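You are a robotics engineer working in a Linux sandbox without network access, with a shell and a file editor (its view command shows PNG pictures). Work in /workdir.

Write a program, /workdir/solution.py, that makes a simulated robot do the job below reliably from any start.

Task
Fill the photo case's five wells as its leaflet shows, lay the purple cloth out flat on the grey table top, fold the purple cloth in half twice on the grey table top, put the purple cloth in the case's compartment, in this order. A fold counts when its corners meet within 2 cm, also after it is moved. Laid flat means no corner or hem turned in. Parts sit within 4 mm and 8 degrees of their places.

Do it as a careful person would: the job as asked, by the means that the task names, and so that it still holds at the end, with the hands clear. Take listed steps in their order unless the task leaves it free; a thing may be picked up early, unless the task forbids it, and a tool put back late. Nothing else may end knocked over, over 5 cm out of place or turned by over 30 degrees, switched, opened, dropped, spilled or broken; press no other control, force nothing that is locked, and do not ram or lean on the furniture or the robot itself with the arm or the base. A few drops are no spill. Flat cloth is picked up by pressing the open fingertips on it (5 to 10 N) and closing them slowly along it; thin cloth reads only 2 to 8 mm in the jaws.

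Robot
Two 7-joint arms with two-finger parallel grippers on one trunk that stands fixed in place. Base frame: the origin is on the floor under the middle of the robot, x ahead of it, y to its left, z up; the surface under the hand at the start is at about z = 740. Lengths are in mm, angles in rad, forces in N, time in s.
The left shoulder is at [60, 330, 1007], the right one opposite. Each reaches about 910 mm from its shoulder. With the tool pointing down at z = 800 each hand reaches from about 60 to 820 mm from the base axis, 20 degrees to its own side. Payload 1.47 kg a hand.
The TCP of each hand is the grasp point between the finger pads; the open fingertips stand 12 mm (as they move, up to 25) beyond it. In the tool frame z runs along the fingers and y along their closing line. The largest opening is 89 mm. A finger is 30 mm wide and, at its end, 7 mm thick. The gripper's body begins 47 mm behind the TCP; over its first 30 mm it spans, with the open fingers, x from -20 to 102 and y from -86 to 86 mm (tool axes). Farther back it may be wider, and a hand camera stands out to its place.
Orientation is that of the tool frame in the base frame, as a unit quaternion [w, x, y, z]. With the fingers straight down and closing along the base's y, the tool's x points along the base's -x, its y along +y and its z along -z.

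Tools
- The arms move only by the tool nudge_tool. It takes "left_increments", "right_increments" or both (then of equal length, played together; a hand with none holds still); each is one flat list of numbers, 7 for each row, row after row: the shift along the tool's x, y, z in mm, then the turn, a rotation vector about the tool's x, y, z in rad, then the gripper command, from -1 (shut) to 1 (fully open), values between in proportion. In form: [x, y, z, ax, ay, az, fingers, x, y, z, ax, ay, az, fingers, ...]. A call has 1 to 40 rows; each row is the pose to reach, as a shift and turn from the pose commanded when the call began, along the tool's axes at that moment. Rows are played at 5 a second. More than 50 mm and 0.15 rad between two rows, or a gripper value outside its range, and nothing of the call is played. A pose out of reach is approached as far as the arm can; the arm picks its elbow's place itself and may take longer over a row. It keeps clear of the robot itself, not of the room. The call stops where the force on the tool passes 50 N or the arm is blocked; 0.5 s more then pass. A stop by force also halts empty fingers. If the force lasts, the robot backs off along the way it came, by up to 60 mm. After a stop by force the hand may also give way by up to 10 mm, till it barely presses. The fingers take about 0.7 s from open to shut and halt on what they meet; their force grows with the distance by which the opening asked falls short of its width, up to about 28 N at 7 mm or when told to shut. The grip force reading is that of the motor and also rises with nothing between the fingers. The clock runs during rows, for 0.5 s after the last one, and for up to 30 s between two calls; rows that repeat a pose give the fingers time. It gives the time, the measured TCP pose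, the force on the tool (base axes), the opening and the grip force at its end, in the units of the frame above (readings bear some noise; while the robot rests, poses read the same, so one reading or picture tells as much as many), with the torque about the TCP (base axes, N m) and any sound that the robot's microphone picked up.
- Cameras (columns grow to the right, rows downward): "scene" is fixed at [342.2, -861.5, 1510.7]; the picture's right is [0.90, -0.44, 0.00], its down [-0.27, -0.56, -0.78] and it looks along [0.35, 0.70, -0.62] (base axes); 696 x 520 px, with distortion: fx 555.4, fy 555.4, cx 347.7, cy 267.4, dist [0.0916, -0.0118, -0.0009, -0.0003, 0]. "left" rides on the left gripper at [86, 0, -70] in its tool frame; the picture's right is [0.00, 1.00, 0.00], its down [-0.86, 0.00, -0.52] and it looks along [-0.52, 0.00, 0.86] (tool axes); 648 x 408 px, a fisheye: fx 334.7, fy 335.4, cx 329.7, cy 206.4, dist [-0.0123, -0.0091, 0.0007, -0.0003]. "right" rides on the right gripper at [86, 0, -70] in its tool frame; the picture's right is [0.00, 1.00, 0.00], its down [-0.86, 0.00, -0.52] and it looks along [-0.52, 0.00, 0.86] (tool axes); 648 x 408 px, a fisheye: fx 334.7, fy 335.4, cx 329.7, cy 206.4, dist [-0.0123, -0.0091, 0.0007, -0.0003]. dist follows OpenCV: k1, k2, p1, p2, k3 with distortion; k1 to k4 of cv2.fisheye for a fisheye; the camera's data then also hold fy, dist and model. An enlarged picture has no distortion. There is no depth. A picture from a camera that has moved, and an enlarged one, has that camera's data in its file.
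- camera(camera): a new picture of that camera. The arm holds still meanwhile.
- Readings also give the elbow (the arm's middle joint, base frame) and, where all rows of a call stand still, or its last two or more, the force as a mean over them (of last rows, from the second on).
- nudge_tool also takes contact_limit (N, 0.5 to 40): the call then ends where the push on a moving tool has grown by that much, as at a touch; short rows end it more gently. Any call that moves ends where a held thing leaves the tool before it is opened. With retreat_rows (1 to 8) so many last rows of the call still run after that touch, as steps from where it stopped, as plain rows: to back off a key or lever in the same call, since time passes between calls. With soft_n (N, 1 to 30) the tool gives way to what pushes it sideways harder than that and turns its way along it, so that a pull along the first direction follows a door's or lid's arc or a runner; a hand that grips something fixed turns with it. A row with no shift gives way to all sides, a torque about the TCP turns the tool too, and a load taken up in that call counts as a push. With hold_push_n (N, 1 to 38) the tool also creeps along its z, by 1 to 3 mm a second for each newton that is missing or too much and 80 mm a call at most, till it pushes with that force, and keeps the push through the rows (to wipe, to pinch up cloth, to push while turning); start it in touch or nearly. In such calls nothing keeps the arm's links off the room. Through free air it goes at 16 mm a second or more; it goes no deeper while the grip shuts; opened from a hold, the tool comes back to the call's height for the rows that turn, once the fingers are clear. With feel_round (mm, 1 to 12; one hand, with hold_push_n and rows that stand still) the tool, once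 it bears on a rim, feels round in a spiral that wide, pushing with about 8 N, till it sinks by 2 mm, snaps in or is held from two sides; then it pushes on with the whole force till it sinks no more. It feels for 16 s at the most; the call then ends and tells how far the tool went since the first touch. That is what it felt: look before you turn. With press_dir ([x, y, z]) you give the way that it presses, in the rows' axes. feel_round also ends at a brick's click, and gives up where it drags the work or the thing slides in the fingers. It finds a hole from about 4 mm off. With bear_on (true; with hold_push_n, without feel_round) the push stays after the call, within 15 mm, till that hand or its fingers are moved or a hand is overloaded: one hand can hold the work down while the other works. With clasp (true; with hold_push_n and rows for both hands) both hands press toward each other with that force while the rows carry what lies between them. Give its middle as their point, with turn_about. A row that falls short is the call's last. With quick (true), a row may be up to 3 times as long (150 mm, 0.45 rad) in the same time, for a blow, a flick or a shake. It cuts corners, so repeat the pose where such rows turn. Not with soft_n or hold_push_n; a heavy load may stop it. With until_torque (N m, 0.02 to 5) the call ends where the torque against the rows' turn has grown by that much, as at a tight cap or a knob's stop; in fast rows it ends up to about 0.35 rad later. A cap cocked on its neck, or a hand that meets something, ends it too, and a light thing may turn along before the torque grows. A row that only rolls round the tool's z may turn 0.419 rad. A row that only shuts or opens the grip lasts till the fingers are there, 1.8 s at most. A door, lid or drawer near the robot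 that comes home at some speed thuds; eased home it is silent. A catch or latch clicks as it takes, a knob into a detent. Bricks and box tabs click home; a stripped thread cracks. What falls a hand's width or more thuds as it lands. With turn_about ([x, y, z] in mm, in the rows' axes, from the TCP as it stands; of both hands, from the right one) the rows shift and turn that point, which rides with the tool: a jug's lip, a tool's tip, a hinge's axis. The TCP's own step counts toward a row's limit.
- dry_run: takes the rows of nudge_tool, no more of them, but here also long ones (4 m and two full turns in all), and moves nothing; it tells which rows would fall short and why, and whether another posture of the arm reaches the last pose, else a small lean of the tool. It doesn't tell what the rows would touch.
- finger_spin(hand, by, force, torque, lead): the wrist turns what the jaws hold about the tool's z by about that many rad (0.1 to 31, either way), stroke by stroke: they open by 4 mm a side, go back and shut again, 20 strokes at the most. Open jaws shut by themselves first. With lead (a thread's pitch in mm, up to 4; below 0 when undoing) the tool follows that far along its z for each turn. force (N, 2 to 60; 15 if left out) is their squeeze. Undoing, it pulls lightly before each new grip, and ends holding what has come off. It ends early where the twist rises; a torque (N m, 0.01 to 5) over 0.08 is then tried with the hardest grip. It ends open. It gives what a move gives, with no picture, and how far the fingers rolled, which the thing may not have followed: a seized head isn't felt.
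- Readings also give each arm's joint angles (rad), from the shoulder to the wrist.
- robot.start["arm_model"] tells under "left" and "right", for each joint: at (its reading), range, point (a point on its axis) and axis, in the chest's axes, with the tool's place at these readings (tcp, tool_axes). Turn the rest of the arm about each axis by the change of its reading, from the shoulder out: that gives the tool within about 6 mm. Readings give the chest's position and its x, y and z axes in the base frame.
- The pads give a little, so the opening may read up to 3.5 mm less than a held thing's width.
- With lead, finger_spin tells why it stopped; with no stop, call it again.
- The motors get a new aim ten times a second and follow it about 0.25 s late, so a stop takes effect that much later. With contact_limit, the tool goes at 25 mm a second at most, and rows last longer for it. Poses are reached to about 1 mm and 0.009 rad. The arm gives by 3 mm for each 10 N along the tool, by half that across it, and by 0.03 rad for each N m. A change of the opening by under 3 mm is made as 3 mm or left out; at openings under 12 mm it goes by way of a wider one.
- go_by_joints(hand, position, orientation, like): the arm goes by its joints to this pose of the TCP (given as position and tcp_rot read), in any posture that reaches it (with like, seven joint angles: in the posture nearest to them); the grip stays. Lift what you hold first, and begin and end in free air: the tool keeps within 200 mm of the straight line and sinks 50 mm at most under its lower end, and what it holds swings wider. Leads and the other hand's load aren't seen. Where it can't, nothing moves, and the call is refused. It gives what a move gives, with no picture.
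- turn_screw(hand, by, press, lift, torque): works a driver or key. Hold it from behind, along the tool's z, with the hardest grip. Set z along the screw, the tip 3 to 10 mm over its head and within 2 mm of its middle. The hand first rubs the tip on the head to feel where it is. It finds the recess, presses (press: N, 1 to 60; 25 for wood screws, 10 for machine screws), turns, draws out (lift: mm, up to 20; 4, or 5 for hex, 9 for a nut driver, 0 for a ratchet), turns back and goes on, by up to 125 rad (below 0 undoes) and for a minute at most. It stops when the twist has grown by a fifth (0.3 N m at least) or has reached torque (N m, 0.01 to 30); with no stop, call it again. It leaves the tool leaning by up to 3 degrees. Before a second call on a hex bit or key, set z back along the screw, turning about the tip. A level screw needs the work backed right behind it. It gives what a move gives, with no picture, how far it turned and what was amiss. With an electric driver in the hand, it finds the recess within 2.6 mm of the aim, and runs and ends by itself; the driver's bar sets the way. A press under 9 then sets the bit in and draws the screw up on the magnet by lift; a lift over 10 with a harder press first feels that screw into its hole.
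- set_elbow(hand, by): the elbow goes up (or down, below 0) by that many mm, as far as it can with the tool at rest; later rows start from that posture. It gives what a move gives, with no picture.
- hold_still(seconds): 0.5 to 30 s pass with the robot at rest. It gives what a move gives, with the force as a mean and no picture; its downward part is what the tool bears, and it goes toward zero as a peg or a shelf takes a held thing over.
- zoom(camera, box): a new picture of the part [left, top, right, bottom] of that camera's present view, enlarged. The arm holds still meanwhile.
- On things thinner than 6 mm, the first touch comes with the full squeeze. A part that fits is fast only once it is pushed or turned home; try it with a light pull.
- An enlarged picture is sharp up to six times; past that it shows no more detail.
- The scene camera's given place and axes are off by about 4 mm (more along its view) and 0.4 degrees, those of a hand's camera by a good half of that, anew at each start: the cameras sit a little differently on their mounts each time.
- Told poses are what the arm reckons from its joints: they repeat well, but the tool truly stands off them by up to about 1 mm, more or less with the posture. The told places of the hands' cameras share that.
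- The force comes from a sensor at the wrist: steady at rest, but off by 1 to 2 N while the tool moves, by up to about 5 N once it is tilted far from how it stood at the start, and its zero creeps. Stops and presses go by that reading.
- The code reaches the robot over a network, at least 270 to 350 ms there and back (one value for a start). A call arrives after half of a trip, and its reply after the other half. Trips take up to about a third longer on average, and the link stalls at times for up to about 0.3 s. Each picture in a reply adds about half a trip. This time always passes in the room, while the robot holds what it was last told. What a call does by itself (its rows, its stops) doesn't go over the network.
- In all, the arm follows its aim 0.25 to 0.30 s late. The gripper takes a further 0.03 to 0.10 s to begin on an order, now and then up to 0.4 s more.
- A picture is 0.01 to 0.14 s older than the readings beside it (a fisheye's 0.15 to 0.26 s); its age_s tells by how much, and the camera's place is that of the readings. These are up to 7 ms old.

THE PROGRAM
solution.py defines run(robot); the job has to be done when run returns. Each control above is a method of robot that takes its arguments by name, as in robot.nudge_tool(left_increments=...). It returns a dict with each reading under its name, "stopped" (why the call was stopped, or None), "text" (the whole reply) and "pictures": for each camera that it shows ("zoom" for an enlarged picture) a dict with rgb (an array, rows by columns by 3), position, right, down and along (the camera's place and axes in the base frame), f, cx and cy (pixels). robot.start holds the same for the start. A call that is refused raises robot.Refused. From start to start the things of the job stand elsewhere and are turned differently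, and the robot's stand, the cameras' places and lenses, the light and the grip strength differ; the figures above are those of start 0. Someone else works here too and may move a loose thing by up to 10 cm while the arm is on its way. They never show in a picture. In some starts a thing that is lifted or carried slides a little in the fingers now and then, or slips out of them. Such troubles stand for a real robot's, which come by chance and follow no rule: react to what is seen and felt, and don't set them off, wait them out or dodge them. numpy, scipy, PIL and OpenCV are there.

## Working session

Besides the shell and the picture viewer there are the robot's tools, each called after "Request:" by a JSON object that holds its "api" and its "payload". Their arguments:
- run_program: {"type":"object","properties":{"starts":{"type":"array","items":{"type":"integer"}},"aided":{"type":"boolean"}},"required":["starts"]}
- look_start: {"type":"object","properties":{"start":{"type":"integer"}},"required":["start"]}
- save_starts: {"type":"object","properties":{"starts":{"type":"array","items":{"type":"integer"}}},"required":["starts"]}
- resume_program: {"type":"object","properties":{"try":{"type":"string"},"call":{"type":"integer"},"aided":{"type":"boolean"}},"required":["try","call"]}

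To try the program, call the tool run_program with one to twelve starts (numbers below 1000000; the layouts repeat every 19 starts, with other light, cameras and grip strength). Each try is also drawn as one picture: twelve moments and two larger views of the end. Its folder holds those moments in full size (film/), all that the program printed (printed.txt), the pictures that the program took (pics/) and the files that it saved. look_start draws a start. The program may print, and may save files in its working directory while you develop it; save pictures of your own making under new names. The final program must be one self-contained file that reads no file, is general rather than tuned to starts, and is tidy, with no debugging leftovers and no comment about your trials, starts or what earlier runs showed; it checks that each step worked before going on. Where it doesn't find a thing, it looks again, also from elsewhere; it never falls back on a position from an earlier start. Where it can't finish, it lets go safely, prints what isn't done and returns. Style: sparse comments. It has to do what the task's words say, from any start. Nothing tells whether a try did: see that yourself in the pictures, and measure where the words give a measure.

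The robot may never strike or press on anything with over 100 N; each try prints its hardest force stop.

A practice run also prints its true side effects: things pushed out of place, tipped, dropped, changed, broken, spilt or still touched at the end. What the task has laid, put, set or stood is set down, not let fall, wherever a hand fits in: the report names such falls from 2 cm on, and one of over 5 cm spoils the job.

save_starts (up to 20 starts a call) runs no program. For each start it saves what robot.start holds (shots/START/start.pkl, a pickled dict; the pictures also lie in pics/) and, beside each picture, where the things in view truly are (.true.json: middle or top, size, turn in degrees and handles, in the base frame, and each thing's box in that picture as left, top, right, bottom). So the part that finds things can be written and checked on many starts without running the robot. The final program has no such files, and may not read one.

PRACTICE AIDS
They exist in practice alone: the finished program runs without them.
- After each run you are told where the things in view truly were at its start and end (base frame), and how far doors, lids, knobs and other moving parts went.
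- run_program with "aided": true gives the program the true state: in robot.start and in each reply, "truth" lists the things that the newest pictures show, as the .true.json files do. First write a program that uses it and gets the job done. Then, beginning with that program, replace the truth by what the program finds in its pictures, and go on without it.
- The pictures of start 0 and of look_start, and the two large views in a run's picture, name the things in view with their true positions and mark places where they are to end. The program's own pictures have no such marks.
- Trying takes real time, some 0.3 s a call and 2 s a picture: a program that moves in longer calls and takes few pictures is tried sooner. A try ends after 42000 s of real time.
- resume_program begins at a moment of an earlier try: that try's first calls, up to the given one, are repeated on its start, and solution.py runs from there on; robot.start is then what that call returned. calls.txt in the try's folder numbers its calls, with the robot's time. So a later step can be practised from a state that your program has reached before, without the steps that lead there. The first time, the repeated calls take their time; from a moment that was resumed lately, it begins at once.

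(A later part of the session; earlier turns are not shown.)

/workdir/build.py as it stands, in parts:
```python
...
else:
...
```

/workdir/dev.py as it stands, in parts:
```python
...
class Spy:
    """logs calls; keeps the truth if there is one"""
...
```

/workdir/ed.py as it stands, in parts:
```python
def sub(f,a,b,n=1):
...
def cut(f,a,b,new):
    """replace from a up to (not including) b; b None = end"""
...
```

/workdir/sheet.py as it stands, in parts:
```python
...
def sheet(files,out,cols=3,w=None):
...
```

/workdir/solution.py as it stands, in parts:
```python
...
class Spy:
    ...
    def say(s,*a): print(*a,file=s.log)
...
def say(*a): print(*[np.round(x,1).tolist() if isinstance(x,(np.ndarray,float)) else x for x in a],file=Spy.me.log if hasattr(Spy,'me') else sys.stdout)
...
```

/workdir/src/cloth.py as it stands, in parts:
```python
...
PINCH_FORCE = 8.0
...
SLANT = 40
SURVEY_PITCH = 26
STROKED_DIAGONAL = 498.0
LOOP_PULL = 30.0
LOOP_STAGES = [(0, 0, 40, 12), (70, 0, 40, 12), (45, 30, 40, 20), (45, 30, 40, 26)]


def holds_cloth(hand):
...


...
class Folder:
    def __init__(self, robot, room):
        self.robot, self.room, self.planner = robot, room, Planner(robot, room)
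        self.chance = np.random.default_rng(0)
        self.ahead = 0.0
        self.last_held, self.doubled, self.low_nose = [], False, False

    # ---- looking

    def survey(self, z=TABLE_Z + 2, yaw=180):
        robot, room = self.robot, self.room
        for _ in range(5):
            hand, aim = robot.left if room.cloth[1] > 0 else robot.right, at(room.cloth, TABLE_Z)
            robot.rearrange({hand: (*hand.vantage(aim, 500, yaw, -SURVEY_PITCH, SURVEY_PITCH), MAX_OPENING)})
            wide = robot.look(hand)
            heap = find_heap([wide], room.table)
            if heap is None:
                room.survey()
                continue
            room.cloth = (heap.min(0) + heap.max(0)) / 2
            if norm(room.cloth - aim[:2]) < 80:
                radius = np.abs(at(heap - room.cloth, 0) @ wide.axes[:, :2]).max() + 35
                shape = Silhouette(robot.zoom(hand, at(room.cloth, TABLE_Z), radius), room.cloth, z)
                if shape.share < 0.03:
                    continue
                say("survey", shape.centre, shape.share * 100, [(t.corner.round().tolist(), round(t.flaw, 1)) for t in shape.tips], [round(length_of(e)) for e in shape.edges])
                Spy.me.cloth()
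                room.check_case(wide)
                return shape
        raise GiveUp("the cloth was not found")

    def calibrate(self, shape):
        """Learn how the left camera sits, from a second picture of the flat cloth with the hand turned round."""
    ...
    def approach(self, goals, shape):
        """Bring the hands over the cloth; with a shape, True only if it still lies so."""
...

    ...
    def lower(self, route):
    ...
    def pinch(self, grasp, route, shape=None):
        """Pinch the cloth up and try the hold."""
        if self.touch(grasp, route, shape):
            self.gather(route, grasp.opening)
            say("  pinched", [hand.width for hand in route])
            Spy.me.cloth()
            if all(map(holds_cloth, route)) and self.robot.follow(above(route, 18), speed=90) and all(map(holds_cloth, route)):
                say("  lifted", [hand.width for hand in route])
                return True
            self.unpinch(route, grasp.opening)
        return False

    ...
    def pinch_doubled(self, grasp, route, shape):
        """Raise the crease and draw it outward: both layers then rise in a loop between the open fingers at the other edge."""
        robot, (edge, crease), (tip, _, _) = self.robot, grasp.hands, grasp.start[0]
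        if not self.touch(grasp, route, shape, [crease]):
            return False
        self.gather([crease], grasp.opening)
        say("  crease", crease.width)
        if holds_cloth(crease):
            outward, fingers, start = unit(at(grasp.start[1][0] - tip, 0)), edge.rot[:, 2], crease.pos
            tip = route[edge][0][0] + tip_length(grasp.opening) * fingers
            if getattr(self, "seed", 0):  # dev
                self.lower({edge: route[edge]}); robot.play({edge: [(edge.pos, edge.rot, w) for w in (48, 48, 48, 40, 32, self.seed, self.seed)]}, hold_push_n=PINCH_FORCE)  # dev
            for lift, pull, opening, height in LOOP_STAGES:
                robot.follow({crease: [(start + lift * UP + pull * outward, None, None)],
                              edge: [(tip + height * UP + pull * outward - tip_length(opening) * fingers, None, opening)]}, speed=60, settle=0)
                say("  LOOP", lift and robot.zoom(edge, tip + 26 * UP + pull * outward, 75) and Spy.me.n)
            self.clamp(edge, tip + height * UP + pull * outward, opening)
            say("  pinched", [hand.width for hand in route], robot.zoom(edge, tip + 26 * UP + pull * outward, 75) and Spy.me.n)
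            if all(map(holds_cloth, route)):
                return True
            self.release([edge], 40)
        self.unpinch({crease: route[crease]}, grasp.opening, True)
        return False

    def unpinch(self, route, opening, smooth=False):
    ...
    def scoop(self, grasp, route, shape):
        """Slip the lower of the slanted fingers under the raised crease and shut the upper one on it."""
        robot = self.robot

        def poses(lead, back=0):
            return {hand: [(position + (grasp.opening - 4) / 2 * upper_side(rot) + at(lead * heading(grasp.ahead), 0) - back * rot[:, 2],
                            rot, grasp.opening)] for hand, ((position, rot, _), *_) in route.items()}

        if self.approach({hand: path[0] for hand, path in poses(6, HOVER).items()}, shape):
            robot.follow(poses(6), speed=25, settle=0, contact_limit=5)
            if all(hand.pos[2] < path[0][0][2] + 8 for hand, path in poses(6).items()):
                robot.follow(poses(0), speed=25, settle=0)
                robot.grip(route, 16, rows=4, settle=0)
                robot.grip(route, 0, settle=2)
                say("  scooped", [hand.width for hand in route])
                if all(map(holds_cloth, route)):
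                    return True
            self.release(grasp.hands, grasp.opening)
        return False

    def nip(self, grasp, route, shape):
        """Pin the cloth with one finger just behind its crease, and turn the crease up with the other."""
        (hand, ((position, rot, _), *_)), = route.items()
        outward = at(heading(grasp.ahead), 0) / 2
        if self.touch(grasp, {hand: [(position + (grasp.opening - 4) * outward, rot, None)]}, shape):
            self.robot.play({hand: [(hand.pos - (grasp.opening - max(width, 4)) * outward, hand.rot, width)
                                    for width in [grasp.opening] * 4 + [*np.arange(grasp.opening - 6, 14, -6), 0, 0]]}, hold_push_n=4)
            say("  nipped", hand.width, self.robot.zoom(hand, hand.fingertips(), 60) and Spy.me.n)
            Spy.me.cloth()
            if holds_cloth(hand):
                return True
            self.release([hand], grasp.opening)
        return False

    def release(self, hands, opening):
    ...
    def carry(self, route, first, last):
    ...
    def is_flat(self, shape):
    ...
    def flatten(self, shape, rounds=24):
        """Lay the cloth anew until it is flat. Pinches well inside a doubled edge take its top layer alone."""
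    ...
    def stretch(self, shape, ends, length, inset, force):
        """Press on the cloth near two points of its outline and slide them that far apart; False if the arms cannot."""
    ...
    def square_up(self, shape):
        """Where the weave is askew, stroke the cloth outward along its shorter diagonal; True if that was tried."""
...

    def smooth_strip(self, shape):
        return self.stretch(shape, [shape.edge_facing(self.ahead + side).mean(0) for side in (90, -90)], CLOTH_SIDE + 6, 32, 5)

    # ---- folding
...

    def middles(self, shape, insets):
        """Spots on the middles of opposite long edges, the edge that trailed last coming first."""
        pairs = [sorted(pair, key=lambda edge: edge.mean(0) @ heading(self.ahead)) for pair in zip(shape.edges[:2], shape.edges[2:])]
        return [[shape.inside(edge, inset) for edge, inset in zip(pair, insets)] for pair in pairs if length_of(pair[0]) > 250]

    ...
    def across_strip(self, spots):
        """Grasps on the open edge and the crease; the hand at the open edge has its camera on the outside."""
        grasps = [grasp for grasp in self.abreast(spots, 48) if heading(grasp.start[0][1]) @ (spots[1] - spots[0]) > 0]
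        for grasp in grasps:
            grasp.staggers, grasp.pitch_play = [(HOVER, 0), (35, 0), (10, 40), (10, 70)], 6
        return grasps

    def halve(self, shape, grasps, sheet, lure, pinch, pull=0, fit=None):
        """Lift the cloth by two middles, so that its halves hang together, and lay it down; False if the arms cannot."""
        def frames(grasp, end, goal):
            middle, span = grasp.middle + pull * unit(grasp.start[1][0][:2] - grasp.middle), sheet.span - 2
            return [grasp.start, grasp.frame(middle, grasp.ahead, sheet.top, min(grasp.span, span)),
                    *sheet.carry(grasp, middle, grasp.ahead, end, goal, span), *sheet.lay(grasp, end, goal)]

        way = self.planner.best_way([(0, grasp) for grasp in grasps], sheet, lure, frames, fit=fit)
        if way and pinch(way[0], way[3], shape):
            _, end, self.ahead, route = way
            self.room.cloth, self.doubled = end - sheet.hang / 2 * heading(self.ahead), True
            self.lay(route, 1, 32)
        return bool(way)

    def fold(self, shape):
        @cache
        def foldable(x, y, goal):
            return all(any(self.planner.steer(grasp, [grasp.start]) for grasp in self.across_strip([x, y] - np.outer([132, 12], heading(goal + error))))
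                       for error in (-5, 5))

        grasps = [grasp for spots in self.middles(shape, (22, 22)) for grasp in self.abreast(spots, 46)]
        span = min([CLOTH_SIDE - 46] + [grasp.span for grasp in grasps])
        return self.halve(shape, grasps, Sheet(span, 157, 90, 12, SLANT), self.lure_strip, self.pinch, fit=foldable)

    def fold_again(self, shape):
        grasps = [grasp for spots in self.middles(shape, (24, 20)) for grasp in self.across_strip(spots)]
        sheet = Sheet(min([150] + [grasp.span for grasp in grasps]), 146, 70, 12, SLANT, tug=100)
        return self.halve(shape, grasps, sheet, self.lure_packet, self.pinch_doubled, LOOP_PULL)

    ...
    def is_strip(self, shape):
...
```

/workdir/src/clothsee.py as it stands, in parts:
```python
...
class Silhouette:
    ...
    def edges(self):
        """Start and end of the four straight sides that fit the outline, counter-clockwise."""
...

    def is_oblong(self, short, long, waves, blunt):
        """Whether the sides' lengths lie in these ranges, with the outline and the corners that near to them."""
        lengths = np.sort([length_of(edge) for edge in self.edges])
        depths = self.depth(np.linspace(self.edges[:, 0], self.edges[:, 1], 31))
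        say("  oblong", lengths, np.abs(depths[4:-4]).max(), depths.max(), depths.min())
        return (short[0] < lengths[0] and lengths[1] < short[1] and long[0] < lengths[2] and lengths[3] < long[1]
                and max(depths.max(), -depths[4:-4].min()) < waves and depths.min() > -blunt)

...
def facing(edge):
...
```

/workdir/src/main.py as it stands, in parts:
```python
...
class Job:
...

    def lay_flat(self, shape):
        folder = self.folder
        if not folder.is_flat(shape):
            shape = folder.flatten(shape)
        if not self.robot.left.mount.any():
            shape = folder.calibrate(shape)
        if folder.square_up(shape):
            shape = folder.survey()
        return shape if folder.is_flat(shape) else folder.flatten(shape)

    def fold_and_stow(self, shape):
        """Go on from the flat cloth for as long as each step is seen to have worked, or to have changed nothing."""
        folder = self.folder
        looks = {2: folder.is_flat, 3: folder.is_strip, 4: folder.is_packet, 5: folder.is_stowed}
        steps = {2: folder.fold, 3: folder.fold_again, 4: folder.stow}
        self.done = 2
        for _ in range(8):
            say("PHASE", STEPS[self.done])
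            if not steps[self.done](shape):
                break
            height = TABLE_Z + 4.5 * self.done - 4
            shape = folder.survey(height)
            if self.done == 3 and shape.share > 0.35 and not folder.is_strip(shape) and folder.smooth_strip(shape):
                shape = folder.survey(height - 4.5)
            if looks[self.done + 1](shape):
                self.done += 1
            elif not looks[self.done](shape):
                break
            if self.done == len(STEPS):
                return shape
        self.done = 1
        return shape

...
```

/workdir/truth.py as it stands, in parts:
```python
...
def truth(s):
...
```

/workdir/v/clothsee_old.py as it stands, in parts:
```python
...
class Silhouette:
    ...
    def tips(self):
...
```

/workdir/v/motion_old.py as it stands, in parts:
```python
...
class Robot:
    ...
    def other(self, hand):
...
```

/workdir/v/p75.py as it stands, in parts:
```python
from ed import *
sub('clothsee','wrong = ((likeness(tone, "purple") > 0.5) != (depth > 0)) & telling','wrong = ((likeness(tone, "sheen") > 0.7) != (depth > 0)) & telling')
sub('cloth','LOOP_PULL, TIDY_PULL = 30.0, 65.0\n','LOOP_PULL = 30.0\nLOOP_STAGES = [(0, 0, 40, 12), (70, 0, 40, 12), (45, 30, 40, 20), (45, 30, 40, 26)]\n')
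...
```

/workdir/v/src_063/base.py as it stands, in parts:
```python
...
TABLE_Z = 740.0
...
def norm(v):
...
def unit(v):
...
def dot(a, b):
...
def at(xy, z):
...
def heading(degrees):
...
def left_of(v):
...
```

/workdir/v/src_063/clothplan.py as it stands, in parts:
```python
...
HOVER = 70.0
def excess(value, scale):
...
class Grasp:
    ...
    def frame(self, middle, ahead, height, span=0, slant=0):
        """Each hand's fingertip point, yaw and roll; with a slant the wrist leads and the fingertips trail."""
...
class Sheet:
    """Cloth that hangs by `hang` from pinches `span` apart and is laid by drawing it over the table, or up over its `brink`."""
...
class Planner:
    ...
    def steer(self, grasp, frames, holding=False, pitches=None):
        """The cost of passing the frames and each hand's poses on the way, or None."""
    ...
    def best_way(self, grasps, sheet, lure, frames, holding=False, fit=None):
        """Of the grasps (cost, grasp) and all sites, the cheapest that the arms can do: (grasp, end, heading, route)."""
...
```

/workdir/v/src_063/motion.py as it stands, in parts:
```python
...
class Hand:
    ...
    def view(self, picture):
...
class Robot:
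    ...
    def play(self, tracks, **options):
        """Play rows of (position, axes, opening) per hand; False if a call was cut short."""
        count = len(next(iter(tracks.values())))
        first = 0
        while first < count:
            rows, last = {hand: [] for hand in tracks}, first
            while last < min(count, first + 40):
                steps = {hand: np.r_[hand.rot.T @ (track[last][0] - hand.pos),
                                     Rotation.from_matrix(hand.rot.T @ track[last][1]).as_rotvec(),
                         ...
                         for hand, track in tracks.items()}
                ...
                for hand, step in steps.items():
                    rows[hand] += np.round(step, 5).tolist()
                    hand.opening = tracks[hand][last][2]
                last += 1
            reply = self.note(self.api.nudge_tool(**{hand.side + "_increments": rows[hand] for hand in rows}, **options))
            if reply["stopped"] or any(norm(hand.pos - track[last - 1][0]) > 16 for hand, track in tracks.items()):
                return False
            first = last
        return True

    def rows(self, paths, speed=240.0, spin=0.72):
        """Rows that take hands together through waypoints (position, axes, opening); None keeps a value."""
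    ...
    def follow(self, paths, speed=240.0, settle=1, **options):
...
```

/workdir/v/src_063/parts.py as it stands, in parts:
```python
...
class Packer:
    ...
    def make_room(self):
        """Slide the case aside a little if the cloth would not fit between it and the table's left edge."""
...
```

```bash
cd /workdir && cp -r src v/src_064 && cat > v/p76.py <<'EOF'
from ed import *
sub('motion','''                    rows[hand] += np.round(step, 5).tolist()
                    hand.opening = tracks[hand][last][2]
''','''                    rows[hand] += np.round(step, 5).tolist()
''')
sub('motion','''            if reply["stopped"] or any(norm(hand.pos - track[last - 1][0]) > 16 for hand, track in tracks.items()):
                return False
            first = last
        return True
''','''            aims = {hand: track[last - 1] for hand, track in tracks.items()}
            for hand, aim in aims.items():
                hand.opening = aim[2]
            if reply["stopped"] or any(norm(hand.pos - aim[0]) > 16 or norm(hand.rot - aim[1]) > 0.2 for hand, aim in aims.items()):
                return False
            first = last - 1
        return True
''')
sub('motion','''        first = 0
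        while first < count:''','''        first = last = 0
        while last < count:''')
sub('clothsee','''    def is_oblong(self''','''    def overhangs(self):
        """The ways from the corners of the fitted sides to the outline's own tips."""
        corners = self.edges[:, :1]
        ways = self.outline - corners
        weights = np.exp(dot(ways, unit(corners - self.centre)) / 1.5)[..., None]
        return (weights * ways).sum(1) / weights.sum(1)

    def curls(self, other):
        """Each corner with the height of its tip, from the parallax against a picture from elsewhere."""
        corners = self.edges[:, 0]
        same = np.linalg.norm(corners[:, None] - other.edges[:, 0], axis=2).argmin(1)
        parallax = np.subtract(*[(corners - view.origin[:2]) / (view.origin[2] - self.z) for view in (other.view, self.view)])
        return list(zip(corners, dot(other.overhangs()[same] - self.overhangs(), parallax) / np.maximum(dot(parallax, parallax), 0.1)))

    def is_oblong(self''')
sub('cloth','''LOOP_PULL = 30.0
LOOP_STAGES = [(0, 0, 40, 12), (70, 0, 40, 12), (45, 30, 40, 20), (45, 30, 40, 26)]
''','''LOOP_PULL = 18.0
LOOP_STAGES = [(0, 0, 56, 8), (60, 0, 30, 8), (32, LOOP_PULL, 22, 12)]
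''')
sub('cloth','''        self.last_held, self.doubled, self.low_nose = [], False, False
''','''        self.last_held, self.curls, self.two_layers = [], [], 0.0
        self.doubled = self.low_nose = self.rumpled = False
''')
sub('cloth','def survey(self, z=TABLE_Z + 2, yaw=180):','def survey(self, z=TABLE_Z + 2, yaw=180, lean=0):')
sub('cloth','yaw, -SURVEY_PITCH, SURVEY_PITCH)','yaw, lean - SURVEY_PITCH, SURVEY_PITCH)')
sub('cloth','''            if getattr(self, "seed", 0):  # dev
                self.lower({edge: route[edge]}); robot.play({edge: [(edge.pos, edge.rot, w) for w in (48, 48, 48, 40, 32, self.seed, self.seed)]}, hold_push_n=PINCH_FORCE)  # dev
''','')
sub('cloth','''            if all(map(holds_cloth, route)):
                return True
            self.release([edge], 40)
        self.unpinch({crease: route[crease]}, grasp.opening, True)
''','''            if all(map(holds_cloth, route)) and edge.width > self.two_layers + 0.2:
                return True
            self.release([edge], 40)
        self.unpinch({crease: route[crease]}, grasp.opening, True)
        self.rumpled = True
''')
sub('cloth','''                say("  lifted", [hand.width for hand in route])
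''','''                say("  lifted", [hand.width for hand in route])
                self.two_layers = min(2.5, *(hand.width for hand in route))
''')
sub('cloth','''        if self.approach({hand: path[0] for hand, path in poses(6, HOVER).items()}, shape):
            robot.follow(poses(6), speed=25, settle=0, contact_limit=5)
            if all(hand.pos[2] < path[0][0][2] + 8 for hand, path in poses(6).items()):
                robot.follow(poses(0), speed=25, settle=0)
''','''        if self.approach({hand: path[0] for hand, path in poses(16, HOVER).items()}, shape):
            robot.follow(poses(16, -4), speed=25, settle=0, contact_limit=2)
            say("  scoop height", [hand.pos[2] - path[0][0][2] for hand, path in poses(16).items()])
            if all(hand.pos[2] < path[0][0][2] + 8 for hand, path in poses(16).items()):
                robot.follow({hand: [(at(path[0][0], hand.pos[2]), None, None)] for hand, path in poses(0).items()}, speed=25, settle=0)
''')
sub('cloth','''            if holds_cloth(hand):
                return True
            self.release([hand], grasp.opening)
''','''            if holds_cloth(hand) and hand.width > self.two_layers + 0.2:
                return True
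            self.release([hand], grasp.opening)
''')
sub('cloth','''    def smooth_strip(self, shape):
        return self.stretch(''','''    def smooth_strip(self, shape):
        self.rumpled = False
        return self.stretch(''')
sub('cloth','''way = self.planner.best_way([(0, grasp) for grasp in grasps], sheet, lure, frames, fit=fit)''','''way = self.planner.best_way([(2 * self.curl_cost(shape, grasp.ahead), grasp) for grasp in grasps], sheet, lure, frames, fit=fit)''')
sub('cloth','''            self.room.cloth, self.doubled = end - sheet.hang / 2 * heading(self.ahead), True
''','''            self.room.cloth, self.doubled, self.curls = end - sheet.hang / 2 * heading(self.ahead), True, []
''')
sub('cloth','''    def middles(self, shape, insets):''','''    def curl_cost(self, shape, ahead):
        """Corners that curl up do least harm in the leading half, which comes to lie underneath."""
        return sum(excess(z - 12, 6) if (xy - shape.centre) @ heading(ahead) > 0 else excess(z - 5, 4) for xy, z in self.curls)

    def least_curl(self, shape):
        self.curls = shape.curls(self.survey(yaw=270, lean=32))
        say("  curls", [(xy.round().tolist(), round(z, 1)) for xy, z in self.curls], [round(self.curl_cost(shape, facing(edge)), 1) for edge in shape.edges])
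        return min(self.curl_cost(shape, facing(edge)) for edge in shape.edges)

    def middles(self, shape, insets):''')
sub('cloth','Sheet(span, 157, 90, 12, SLANT)','Sheet(span, 157, 80, 12, SLANT, tug=50)')
sub('cloth','''for grasp in grasps]), 146, 70, 12''','''for grasp in grasps]), 150, 70, 12''')
sub('cloth','[(HOVER, 0), (35, 0), (10, 40), (10, 70)]','[(HOVER, 0), (35, 0), (8, 30), (8, 60)]')
cut('main','    def lay_flat(self, shape):','    def fold_and_stow','''    def lay_flat(self, shape):
        folder = self.folder
        if not folder.is_flat(shape):
            shape = folder.flatten(shape)
        for bearable in (2.3, 2.3, 4, 8, np.inf):
            if not self.robot.left.mount.any():
                shape = folder.calibrate(shape)
            if folder.square_up(shape):
                shape = folder.survey()
            if folder.is_flat(shape) and folder.least_curl(shape) < bearable:
                break
            shape = folder.flatten(shape)
        return shape

''')
sub('main','if self.done == 3 and shape.share > 0.35 and not folder.is_strip(shape) and folder.smooth_strip(shape):','if folder.rumpled and folder.smooth_strip(shape):')
EOF
cat ed.py; PYTHONPATH=. python3 v/p76.py; sed -n '/def lay_flat/,/def work/p' src/main.py; cat fake.py
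```

```text
def sub(f,a,b,n=1):
    f=f if '/' in f else f'/workdir/src/{f}.py'
    s=open(f).read(); assert a in s,(f,a); open(f,'w').write(s.replace(a,b) if n==0 else s.replace(a,b,n))
def cut(f,a,b,new):
    """replace from a up to (not including) b; b None = end"""
    f=f if '/' in f else f'/workdir/src/{f}.py'
    s=open(f).read(); i=s.index(a); j=len(s) if b is None else s.index(b,i+1); open(f,'w').write(s[:i]+new+s[j:])
    def lay_flat(self, shape):
        folder = self.folder
        if not folder.is_flat(shape):
            shape = folder.flatten(shape)
        for bearable in (2.3, 2.3, 4, 8, np.inf):
            if not self.robot.left.mount.any():
                shape = folder.calibrate(shape)
            if folder.square_up(shape):
                shape = folder.survey()
            if folder.is_flat(shape) and folder.least_curl(shape) < bearable:
                break
            shape = folder.flatten(shape)
        return shape

    def fold_and_stow(self, shape):
        """Go on from the flat cloth for as long as each step is seen to have worked, or to have changed nothing."""
        folder = self.folder
        looks = {2: folder.is_flat, 3: folder.is_strip, 4: folder.is_packet, 5: folder.is_stowed}
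        steps = {2: folder.fold, 3: folder.fold_again, 4: folder.stow}
        self.done = 2
        for _ in range(8):
            say("PHASE", STEPS[self.done])
            if not steps[self.done](shape):
                break
            height = TABLE_Z + 4.5 * self.done - 4
            shape = folder.survey(height)
            if folder.rumpled and folder.smooth_strip(shape):
                shape = folder.survey(height - 4.5)
            if looks[self.done + 1](shape):
                self.done += 1
            elif not looks[self.done](shape):
                break
            if self.done == len(STEPS):
                return shape
        self.done = 1
        return shape

    def work(self):
"""offline planner test with a fake robot and synthetic cloth"""
exec(open("/workdir/lay.py").read().split("if _"+"_name")[0])
import time
class Poly:
    """a view that shows a purple polygon"""
    def __init__(s,pts): s.p=np.array(pts,float)
    def tone(s,P):
        inside=Prism(s.p,0).gap(P)<0
        return np.where(inside[...,None],[0.3,-0.5,-0.5],[0,0,0])
def setup(n):
    T=truth(n)
    class Api: start=pickle.load(open(f'/workdir/shots/{n}/start.pkl','rb'))
    b=Robot(Api); room=Room(b)
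    room.table=Box(T['grey table top']['top'],0,797,920); c=T['orange photo case']
    room.case=Box(c['centre'],bearing(np.subtract(T["case's compartment"]['top'],c['centre'])),336,216,766)
    if n==3: room.case=Box([479,-105],83.7,336,216,766)
    for k,t in T.items():
        if 'leaflet' in k: room.leaflet=Box(t['centre'],t['yaw'],*t['size'][:2],1010)
    for k,y in zip(KINDS,(-70,-35,0,35,70)): room.parts[k]=Part(k,at(room.case.point([-90,y]),752+k.height/2),UP)
    return b,room
class F(Folder):
    def pinch(s,grasp,route,shape=None,closing=0): s.got=(grasp,route); return False
    scoop=nip=touch=pinch_doubled=pinch
def spy(f):
    old=f.planner.best_way
    def bw(*a,**k): f.way=old(*a,**k); return f.way
    f.planner.best_way=bw
def sil(box): return Silhouette(Poly(box.corners()),box.centre,742)
def heap(n):
    s=[s for s in pickle.load(open('v/set.pkl','rb')) if s['k']==0 and int(s['d'].split('start')[1])%19==n][-1]
    v=load(f"{s['d']}/pk/{s['n']:03d}.pkl"); first=[load(g) for g in sorted(glob.glob(s['d']+'/pk/*.pkl'))[:2]]; v.cast=colour_cast([g for g in first if g.side==v.side][0])
    print('  true',s['C'][[1,0],:2].round().tolist()); return Silhouette(v,s['c'],742)
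if __name__=='__main__':
  for n in map(int,sys.argv[1:]):
    b,room=setup(n); f=F(b,room); spy(f); print('== layout',n,'comp',room.compartment().centre.round(),round(room.case.yaw),'brink',round(room.table.centre[0]-398),'left',round(room.table.centre[1]+460)); t=time.time()
    box=Box(truth(n)['purple cloth']['centre'],20,190,170)
    for i in range(int(os.environ.get('R',3))):
        f.hems=(lambda sh,ins,a=f.way[2]+180*(i==1): [(d+5*(abs(wrap(bearing(sp[1][0]-sp[0][0])-90-a))>45),sp) for d,sp in Folder.hems(f,sh,ins)]) if i else f.hems
        if not f.spread(sil(box) if i else heap(n),0,False,18): print('NO SPREAD'); break
        box=Box(f.way[1]-150*heading(f.way[2]),f.way[2],340,340)
    for sg in (1,-1):
        if not f.square_up(Silhouette(Poly(box.corners()+sg*8*np.outer([1,1,-1,-1],box.axes[0])),box.centre,742)): print('NO SQUARE')
    if not f.fold(sil(box)): print('NO FOLD1'); continue
    box=Box(f.way[1]-70*heading(f.way[2]),f.way[2],168,340)
    f.ahead=f.way[2]
    if not f.smooth_strip(sil(Box(box.centre,box.yaw,168,230))): print('NO SMOOTH')
    if not f.fold_again(sil(box)): print('NO FOLD2'); continue
    box=Box(f.way[1]-70*heading(f.way[2]),f.way[2],165,168); f.ahead=f.way[2]
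    b.rearrange=lambda g:0; room.look_for_case=lambda:0
    for _ in range(2):
        if not f.stow(sil(box)): print('NO STOW')
    print('  %.1fs'%(time.time()-t))
```

```bash
cd /workdir && cat > v/x_65.py <<'EOF'

Spy.cap=62*60
def _L(*w,speed=150,yaw=0): return w,speed,yaw
_end=[(66,36,1,40),(0,12,0,40)]
VARS=dict(base=_L((312,158,4,0),(235,132,4,12),*_end),
 early=_L((312,158,4,40),(235,132,4,40),*_end),
 e60=_L((312,158,4,60),(235,132,4,60),(66,36,1,52),(0,16,0,50)),
 steep=_L((190,158,4,40),(36,36,1,40),(0,12,0,40)),
 long=_L((320,158,4,40),(170,115,4,40),(36,36,1,40),(0,12,0,40)),
 yawp=_L((312,158,4,40),(235,132,4,40),*_end,yaw=25),
 yawm=_L((312,158,4,40),(235,132,4,40),*_end,yaw=-25),
 fast=_L((312,158,4,40),(235,132,4,40),*_end,speed=480))
_bw0=Planner.best_way
def _bw(self,grasps,sheet,*a,**k):
    self.way=_bw0(self,grasps,sheet,*a,**k); self.sheet=sheet; return self.way
Planner.best_way=_bw
def _true(): return np.array(Spy.me.truth['purple cloth']['own_corners'])
_fold0=Folder.fold
def _fold(self,shape):
    C=_true(); r=_fold0(self,shape); self.order=None
    if r:
        self.top=(C[:,:2]-C[:,:2].mean(0))@heading(self.planner.way[0].ahead)<0
        say('  F1Z',[('T' if t else 'B')+str(round(z-741)) for t,z in zip(self.top,C[:,2])])
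    return r
Folder.fold=_fold
_lc0=Folder.least_curl
def _lc(self,shape):
    r=_lc0(self,shape); C=_true()
    say('  CURL',[(round(z),round(C[np.linalg.norm(C[:,:2]-xy,axis=1).argmin(),2]-741)) for xy,z in self.curls],r); return r
Folder.least_curl=_lc
def _rep(f,name,goal,side):
    C=_true()[f.order]; m=C.mean(0); D=C-m; a=heading(goal)
    say('  REP',name,'fwd',(D[:,:2]@a).round(),'lat',(side*D[:,:2]@left_of(a)).round(),'z',(C[:,2]-741).round(),'max',round(np.linalg.norm(C[:,None]-C,axis=2).max()),[h.width for h in f.robot.hands])
_pd0=Folder.pinch_doubled
def _pd(self,grasp,route,shape):
    x=Spy.me; b=self.robot; C=_true(); front=(C[:,:2]-grasp.middle)@heading(grasp.ahead)>0
    pick=lambda t,f:int(np.argmax((self.top==t)&(front==f)))
    self.order=[pick(1,1),pick(0,1),pick(0,0),pick(1,0)]
    _,end,goal,_=self.planner.way; sheet=self.planner.sheet; self.side=side=grasp.sides[0]
    say('  STRIP lat',(side*(C[self.order,:2]-C[:,:2].mean(0))@heading(grasp.ahead+90)).round(),'along',((C[self.order,:2]-grasp.middle)@heading(grasp.ahead)).round(),'z',C[self.order,2]-741)
    if not _pd0(self,grasp,route,shape): say('  CLAMP fail'); return False
    if time.time()-x.t0>52*60: return True
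    names=list(VARS)[:-1]; k=x.no%7; names=(names[k:]+names[:k])[:6]+['fast']*(x.no%2)
    if not self.carry(route,1,-4): return True
    hang={h:r[-5] for h,r in route.items()}; _rep(self,'hang',goal,side)
    for name in names:
        w,speed,yaw=VARS[name]
        frames=[grasp.frame(end-back*heading(goal),goal+side*yaw*(h>100),h,sheet.span-slack,s) for back,h,slack,s in w]
        up=grasp.frame(end-150*heading(goal),goal,sheet.top,sheet.span-4,0)
        st=self.planner.steer(grasp,frames+[up],True)
        if not st: say('  REP',name,'no way'); continue
        r=st[1]; b.follow({h:p[:1] for h,p in r.items()},speed=150)
        if name in ('early','base'):
            _rep(self,name+'.0',goal,side); b.follow({h:p[1:2] for h,p in r.items()},speed=150); _rep(self,name+'.1',goal,side); b.follow({h:p[2:-2] for h,p in r.items()},speed=150)
        else: b.follow({h:p[1:-2] for h,p in r.items()},speed=speed,**(dict(quick=True) if speed>250 else {}))
        b.follow({h:p[-2:-1] for h,p in r.items()},speed=60); _rep(self,name,goal,side)
        b.follow({h:[p[-1],hang[h]] for h,p in r.items()},speed=150)
        if not all(map(holds_cloth,route)): say('  LOST'); break
    _rep(self,'hang2',goal,side)
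    for h in route: route[h][1:-4]=[hang[h]]
    return True
Folder.pinch_doubled=_pd
_survey0=Folder.survey
def _survey(self,*a,**k):
    s=_survey0(self,*a,**k)
    if getattr(self,'order',None) and s.share<0.3: _rep(self,'seen',self.ahead,self.side)
    return s
Folder.survey=_survey
def _work(self):
    x=Spy.me; f=self.folder; f.chance=np.random.default_rng(x.no)
    self.room.survey(); self.done=1; self.packer.make_room()
    s=f.survey()
    while 1:
        s=self.fold_and_stow(self.lay_flat(s))
        if self.done==5: say('SUCCESS'); return
        say('PHASE again')
Job.work=_work
EOF
python3 build.py dev v/x_65.py && R=1 timeout 900 python3 fake.py 0 5 7 10 2>&1 | cut -c1-200 | tail -40
```

```text
2393 lines
  diagonals 467.5 490.1
  diagonals 467.5 490.1
  way 2.4 [('r', [352.0, 190.0], 180), ('l', [648.0, 190.0], 180)] 270 -> [500.0, 35.0] 270 [[0, -5, -9, -5, -5, 0, 0], [0, -9, -5, -5, -5, -9, -8]]
  way 6.2 [('l', [500.0, 165.0], -90), ('r', [500.0, 41.0], 90)] 0 -> [560.0, 55.0] 300 [[0, 0, 0, 0, 0, 0, 0, 0, 0], [20, 20, 17, 17, 27, 27, 18, 20, 20]]
  stow 0.3 right -60 [[568.0, 41.0, 769.0], [631.0, -74.0, 826.0], [626.0, -212.0, 781.0]] [32, 40, 40, 40, 40, 40, 40, 40, 40, 40, 40]
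  stow 0.7 right -60 [[558.0, 59.0, 773.0], [624.0, -62.0, 828.0], [625.0, -201.0, 781.0]] [8, 20, 30, 30, 30, 30, 30, 30, 30, 30, 40]
  34.7s
== layout 5 comp [372. -53.] 100 brink 201 left 450
  true [[427.0, 128.0], [392.0, 261.0]]
  way 14.2 [('r', [422.0, 149.0], 103), ('l', [417.0, 266.0], -77)] 2 -> [590.0, 265.0] 0 [[0, 0, 0, 5, 5, 0, 0], [0, 9, 9, 10, 10, 9, 9]]
  neat same 0 [np.float64(9.310285749372884)] 9.3
  diagonals 467.5 490.1
  diagonals 467.5 490.1
  way 1.7 [('r', [292.0, 265.0], 180), ('l', [588.0, 265.0], 180)] 270 -> [425.0, 130.0] 285 [[0, 0, 0, 0, 0, 0, 0], [0, 0, 0, 0, 0, 0, 0]]
  way 12.0 [('l', [391.0, 256.0], -75), ('r', [424.0, 135.0], -75)] 15 -> [380.0, 140.0] 300 [[20, 17, 17, 17, 17, 17, 17, 16, 16], [-10, -9, -9, -9, 0, 0, -9, -8, -8]]
  stow 3.1 left -60 [[392.0, 128.0, 771.0], [368.0, -10.0, 826.0], [392.0, -124.0, 789.0]] [33, 41, 41, 41, 41, 41, 41, 41, 41, 36, 19]
  stow 2.4 left -60 [[378.0, 144.0, 773.0], [362.0, 4.0, 827.0], [383.0, -113.0, 787.0]] [8, 20, 30, 30, 30, 30, 30, 30, 30, 30, 8]
  49.4s
== layout 7 comp [485. -70.] 44 brink 201 left 450
  true [[435.0, 139.0], [387.0, 256.0]]
  way 13.3 [('r', [444.0, 146.0], 112), ('l', [411.0, 260.0], -68)] 16 -> [590.0, 270.0] 0 [[0, 0, 0, 5, 5, 0, 0], [0, 9, 9, 9, 10, 9, 9]]
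  neat same 0 [np.float64(7.908520533097778)] 7.9
  diagonals 467.5 490.1
  diagonals 467.6 490.2
  way 2.2 [('r', [292.0, 270.0], 180), ('l', [588.0, 270.0], 180)] 270 -> [425.0, 115.0] 285 [[0, 0, 0, 0, 0, 0, 0], [0, 5, 0, 0, 5, 0, 0]]
  way 10.2 [('l', [391.0, 241.0], -75), ('r', [424.0, 120.0], -75)] 15 -> [395.0, 100.0] 300 [[20, 17, 17, 17, 17, 17, 17, 16, 16], [-10, -9, -9, -9, 0, 0, -9, -8, -8]]
  stow 0.2 right -60 [[403.0, 86.0, 769.0], [435.0, -46.0, 826.0], [544.0, -131.0, 781.0]] [32, 40, 40, 40, 40, 40, 40, 40, 40, 40, 40]
  stow 0.7 right -60 [[393.0, 104.0, 773.0], [428.0, -33.0, 829.0], [537.0, -123.0, 781.0]] [8, 20, 32, 32, 32, 32, 32, 32, 32, 32, 40]
  47.3s
== layout 10 comp [588. -97.] 93 brink 251 left 400
  true [[488.0, 17.0], [401.0, 100.0]]
  way 18.1 [('l', [377.0, 34.0], -99), ('r', [361.0, -86.0], -279)] -188 -> [305.0, 210.0] 180 [[0, 0, 0, 0, 0, 0, 0], [32, 32, 41, 28, 28, 26, 32]]
  neat same 180 [np.float64(10.045175553283467)] 9.3
  diagonals 468.4 489.8
  diagonals 467.2 491.0
  way 2.2 [('l', [603.0, 209.0], -180), ('r', [307.0, 210.0], -180)] -90 -> [485.0, 60.0] 285 [[0, 0, 0, 0, -5, 0, -5], [0, -5, 0, 0, -5, 0, 0]]
  way 6.7 [('l', [451.0, 186.0], -75), ('r', [484.0, 65.0], 105)] 15 -> [500.0, 105.0] 315 [[0, 0, 0, 0, 0, 0, 0, 0, 0], [20, 20, 17, 17, 27, 27, 18, 20, 20]]
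  stow 6.1 left -45 [[508.0, 90.0, 771.0], [597.0, -18.0, 836.0], [583.0, -166.0, 791.0]] [33, 34, 34, 34, 24, 19, 19, 19, 21, 21, 21]
  stow 6.0 left -45 [[494.0, 105.0, 775.0], [590.0, -9.0, 836.0], [582.0, -155.0, 791.0]] [13, 34, 34, 34, 24, 19, 19, 19, 19, 21, 21]
  40.6s
```

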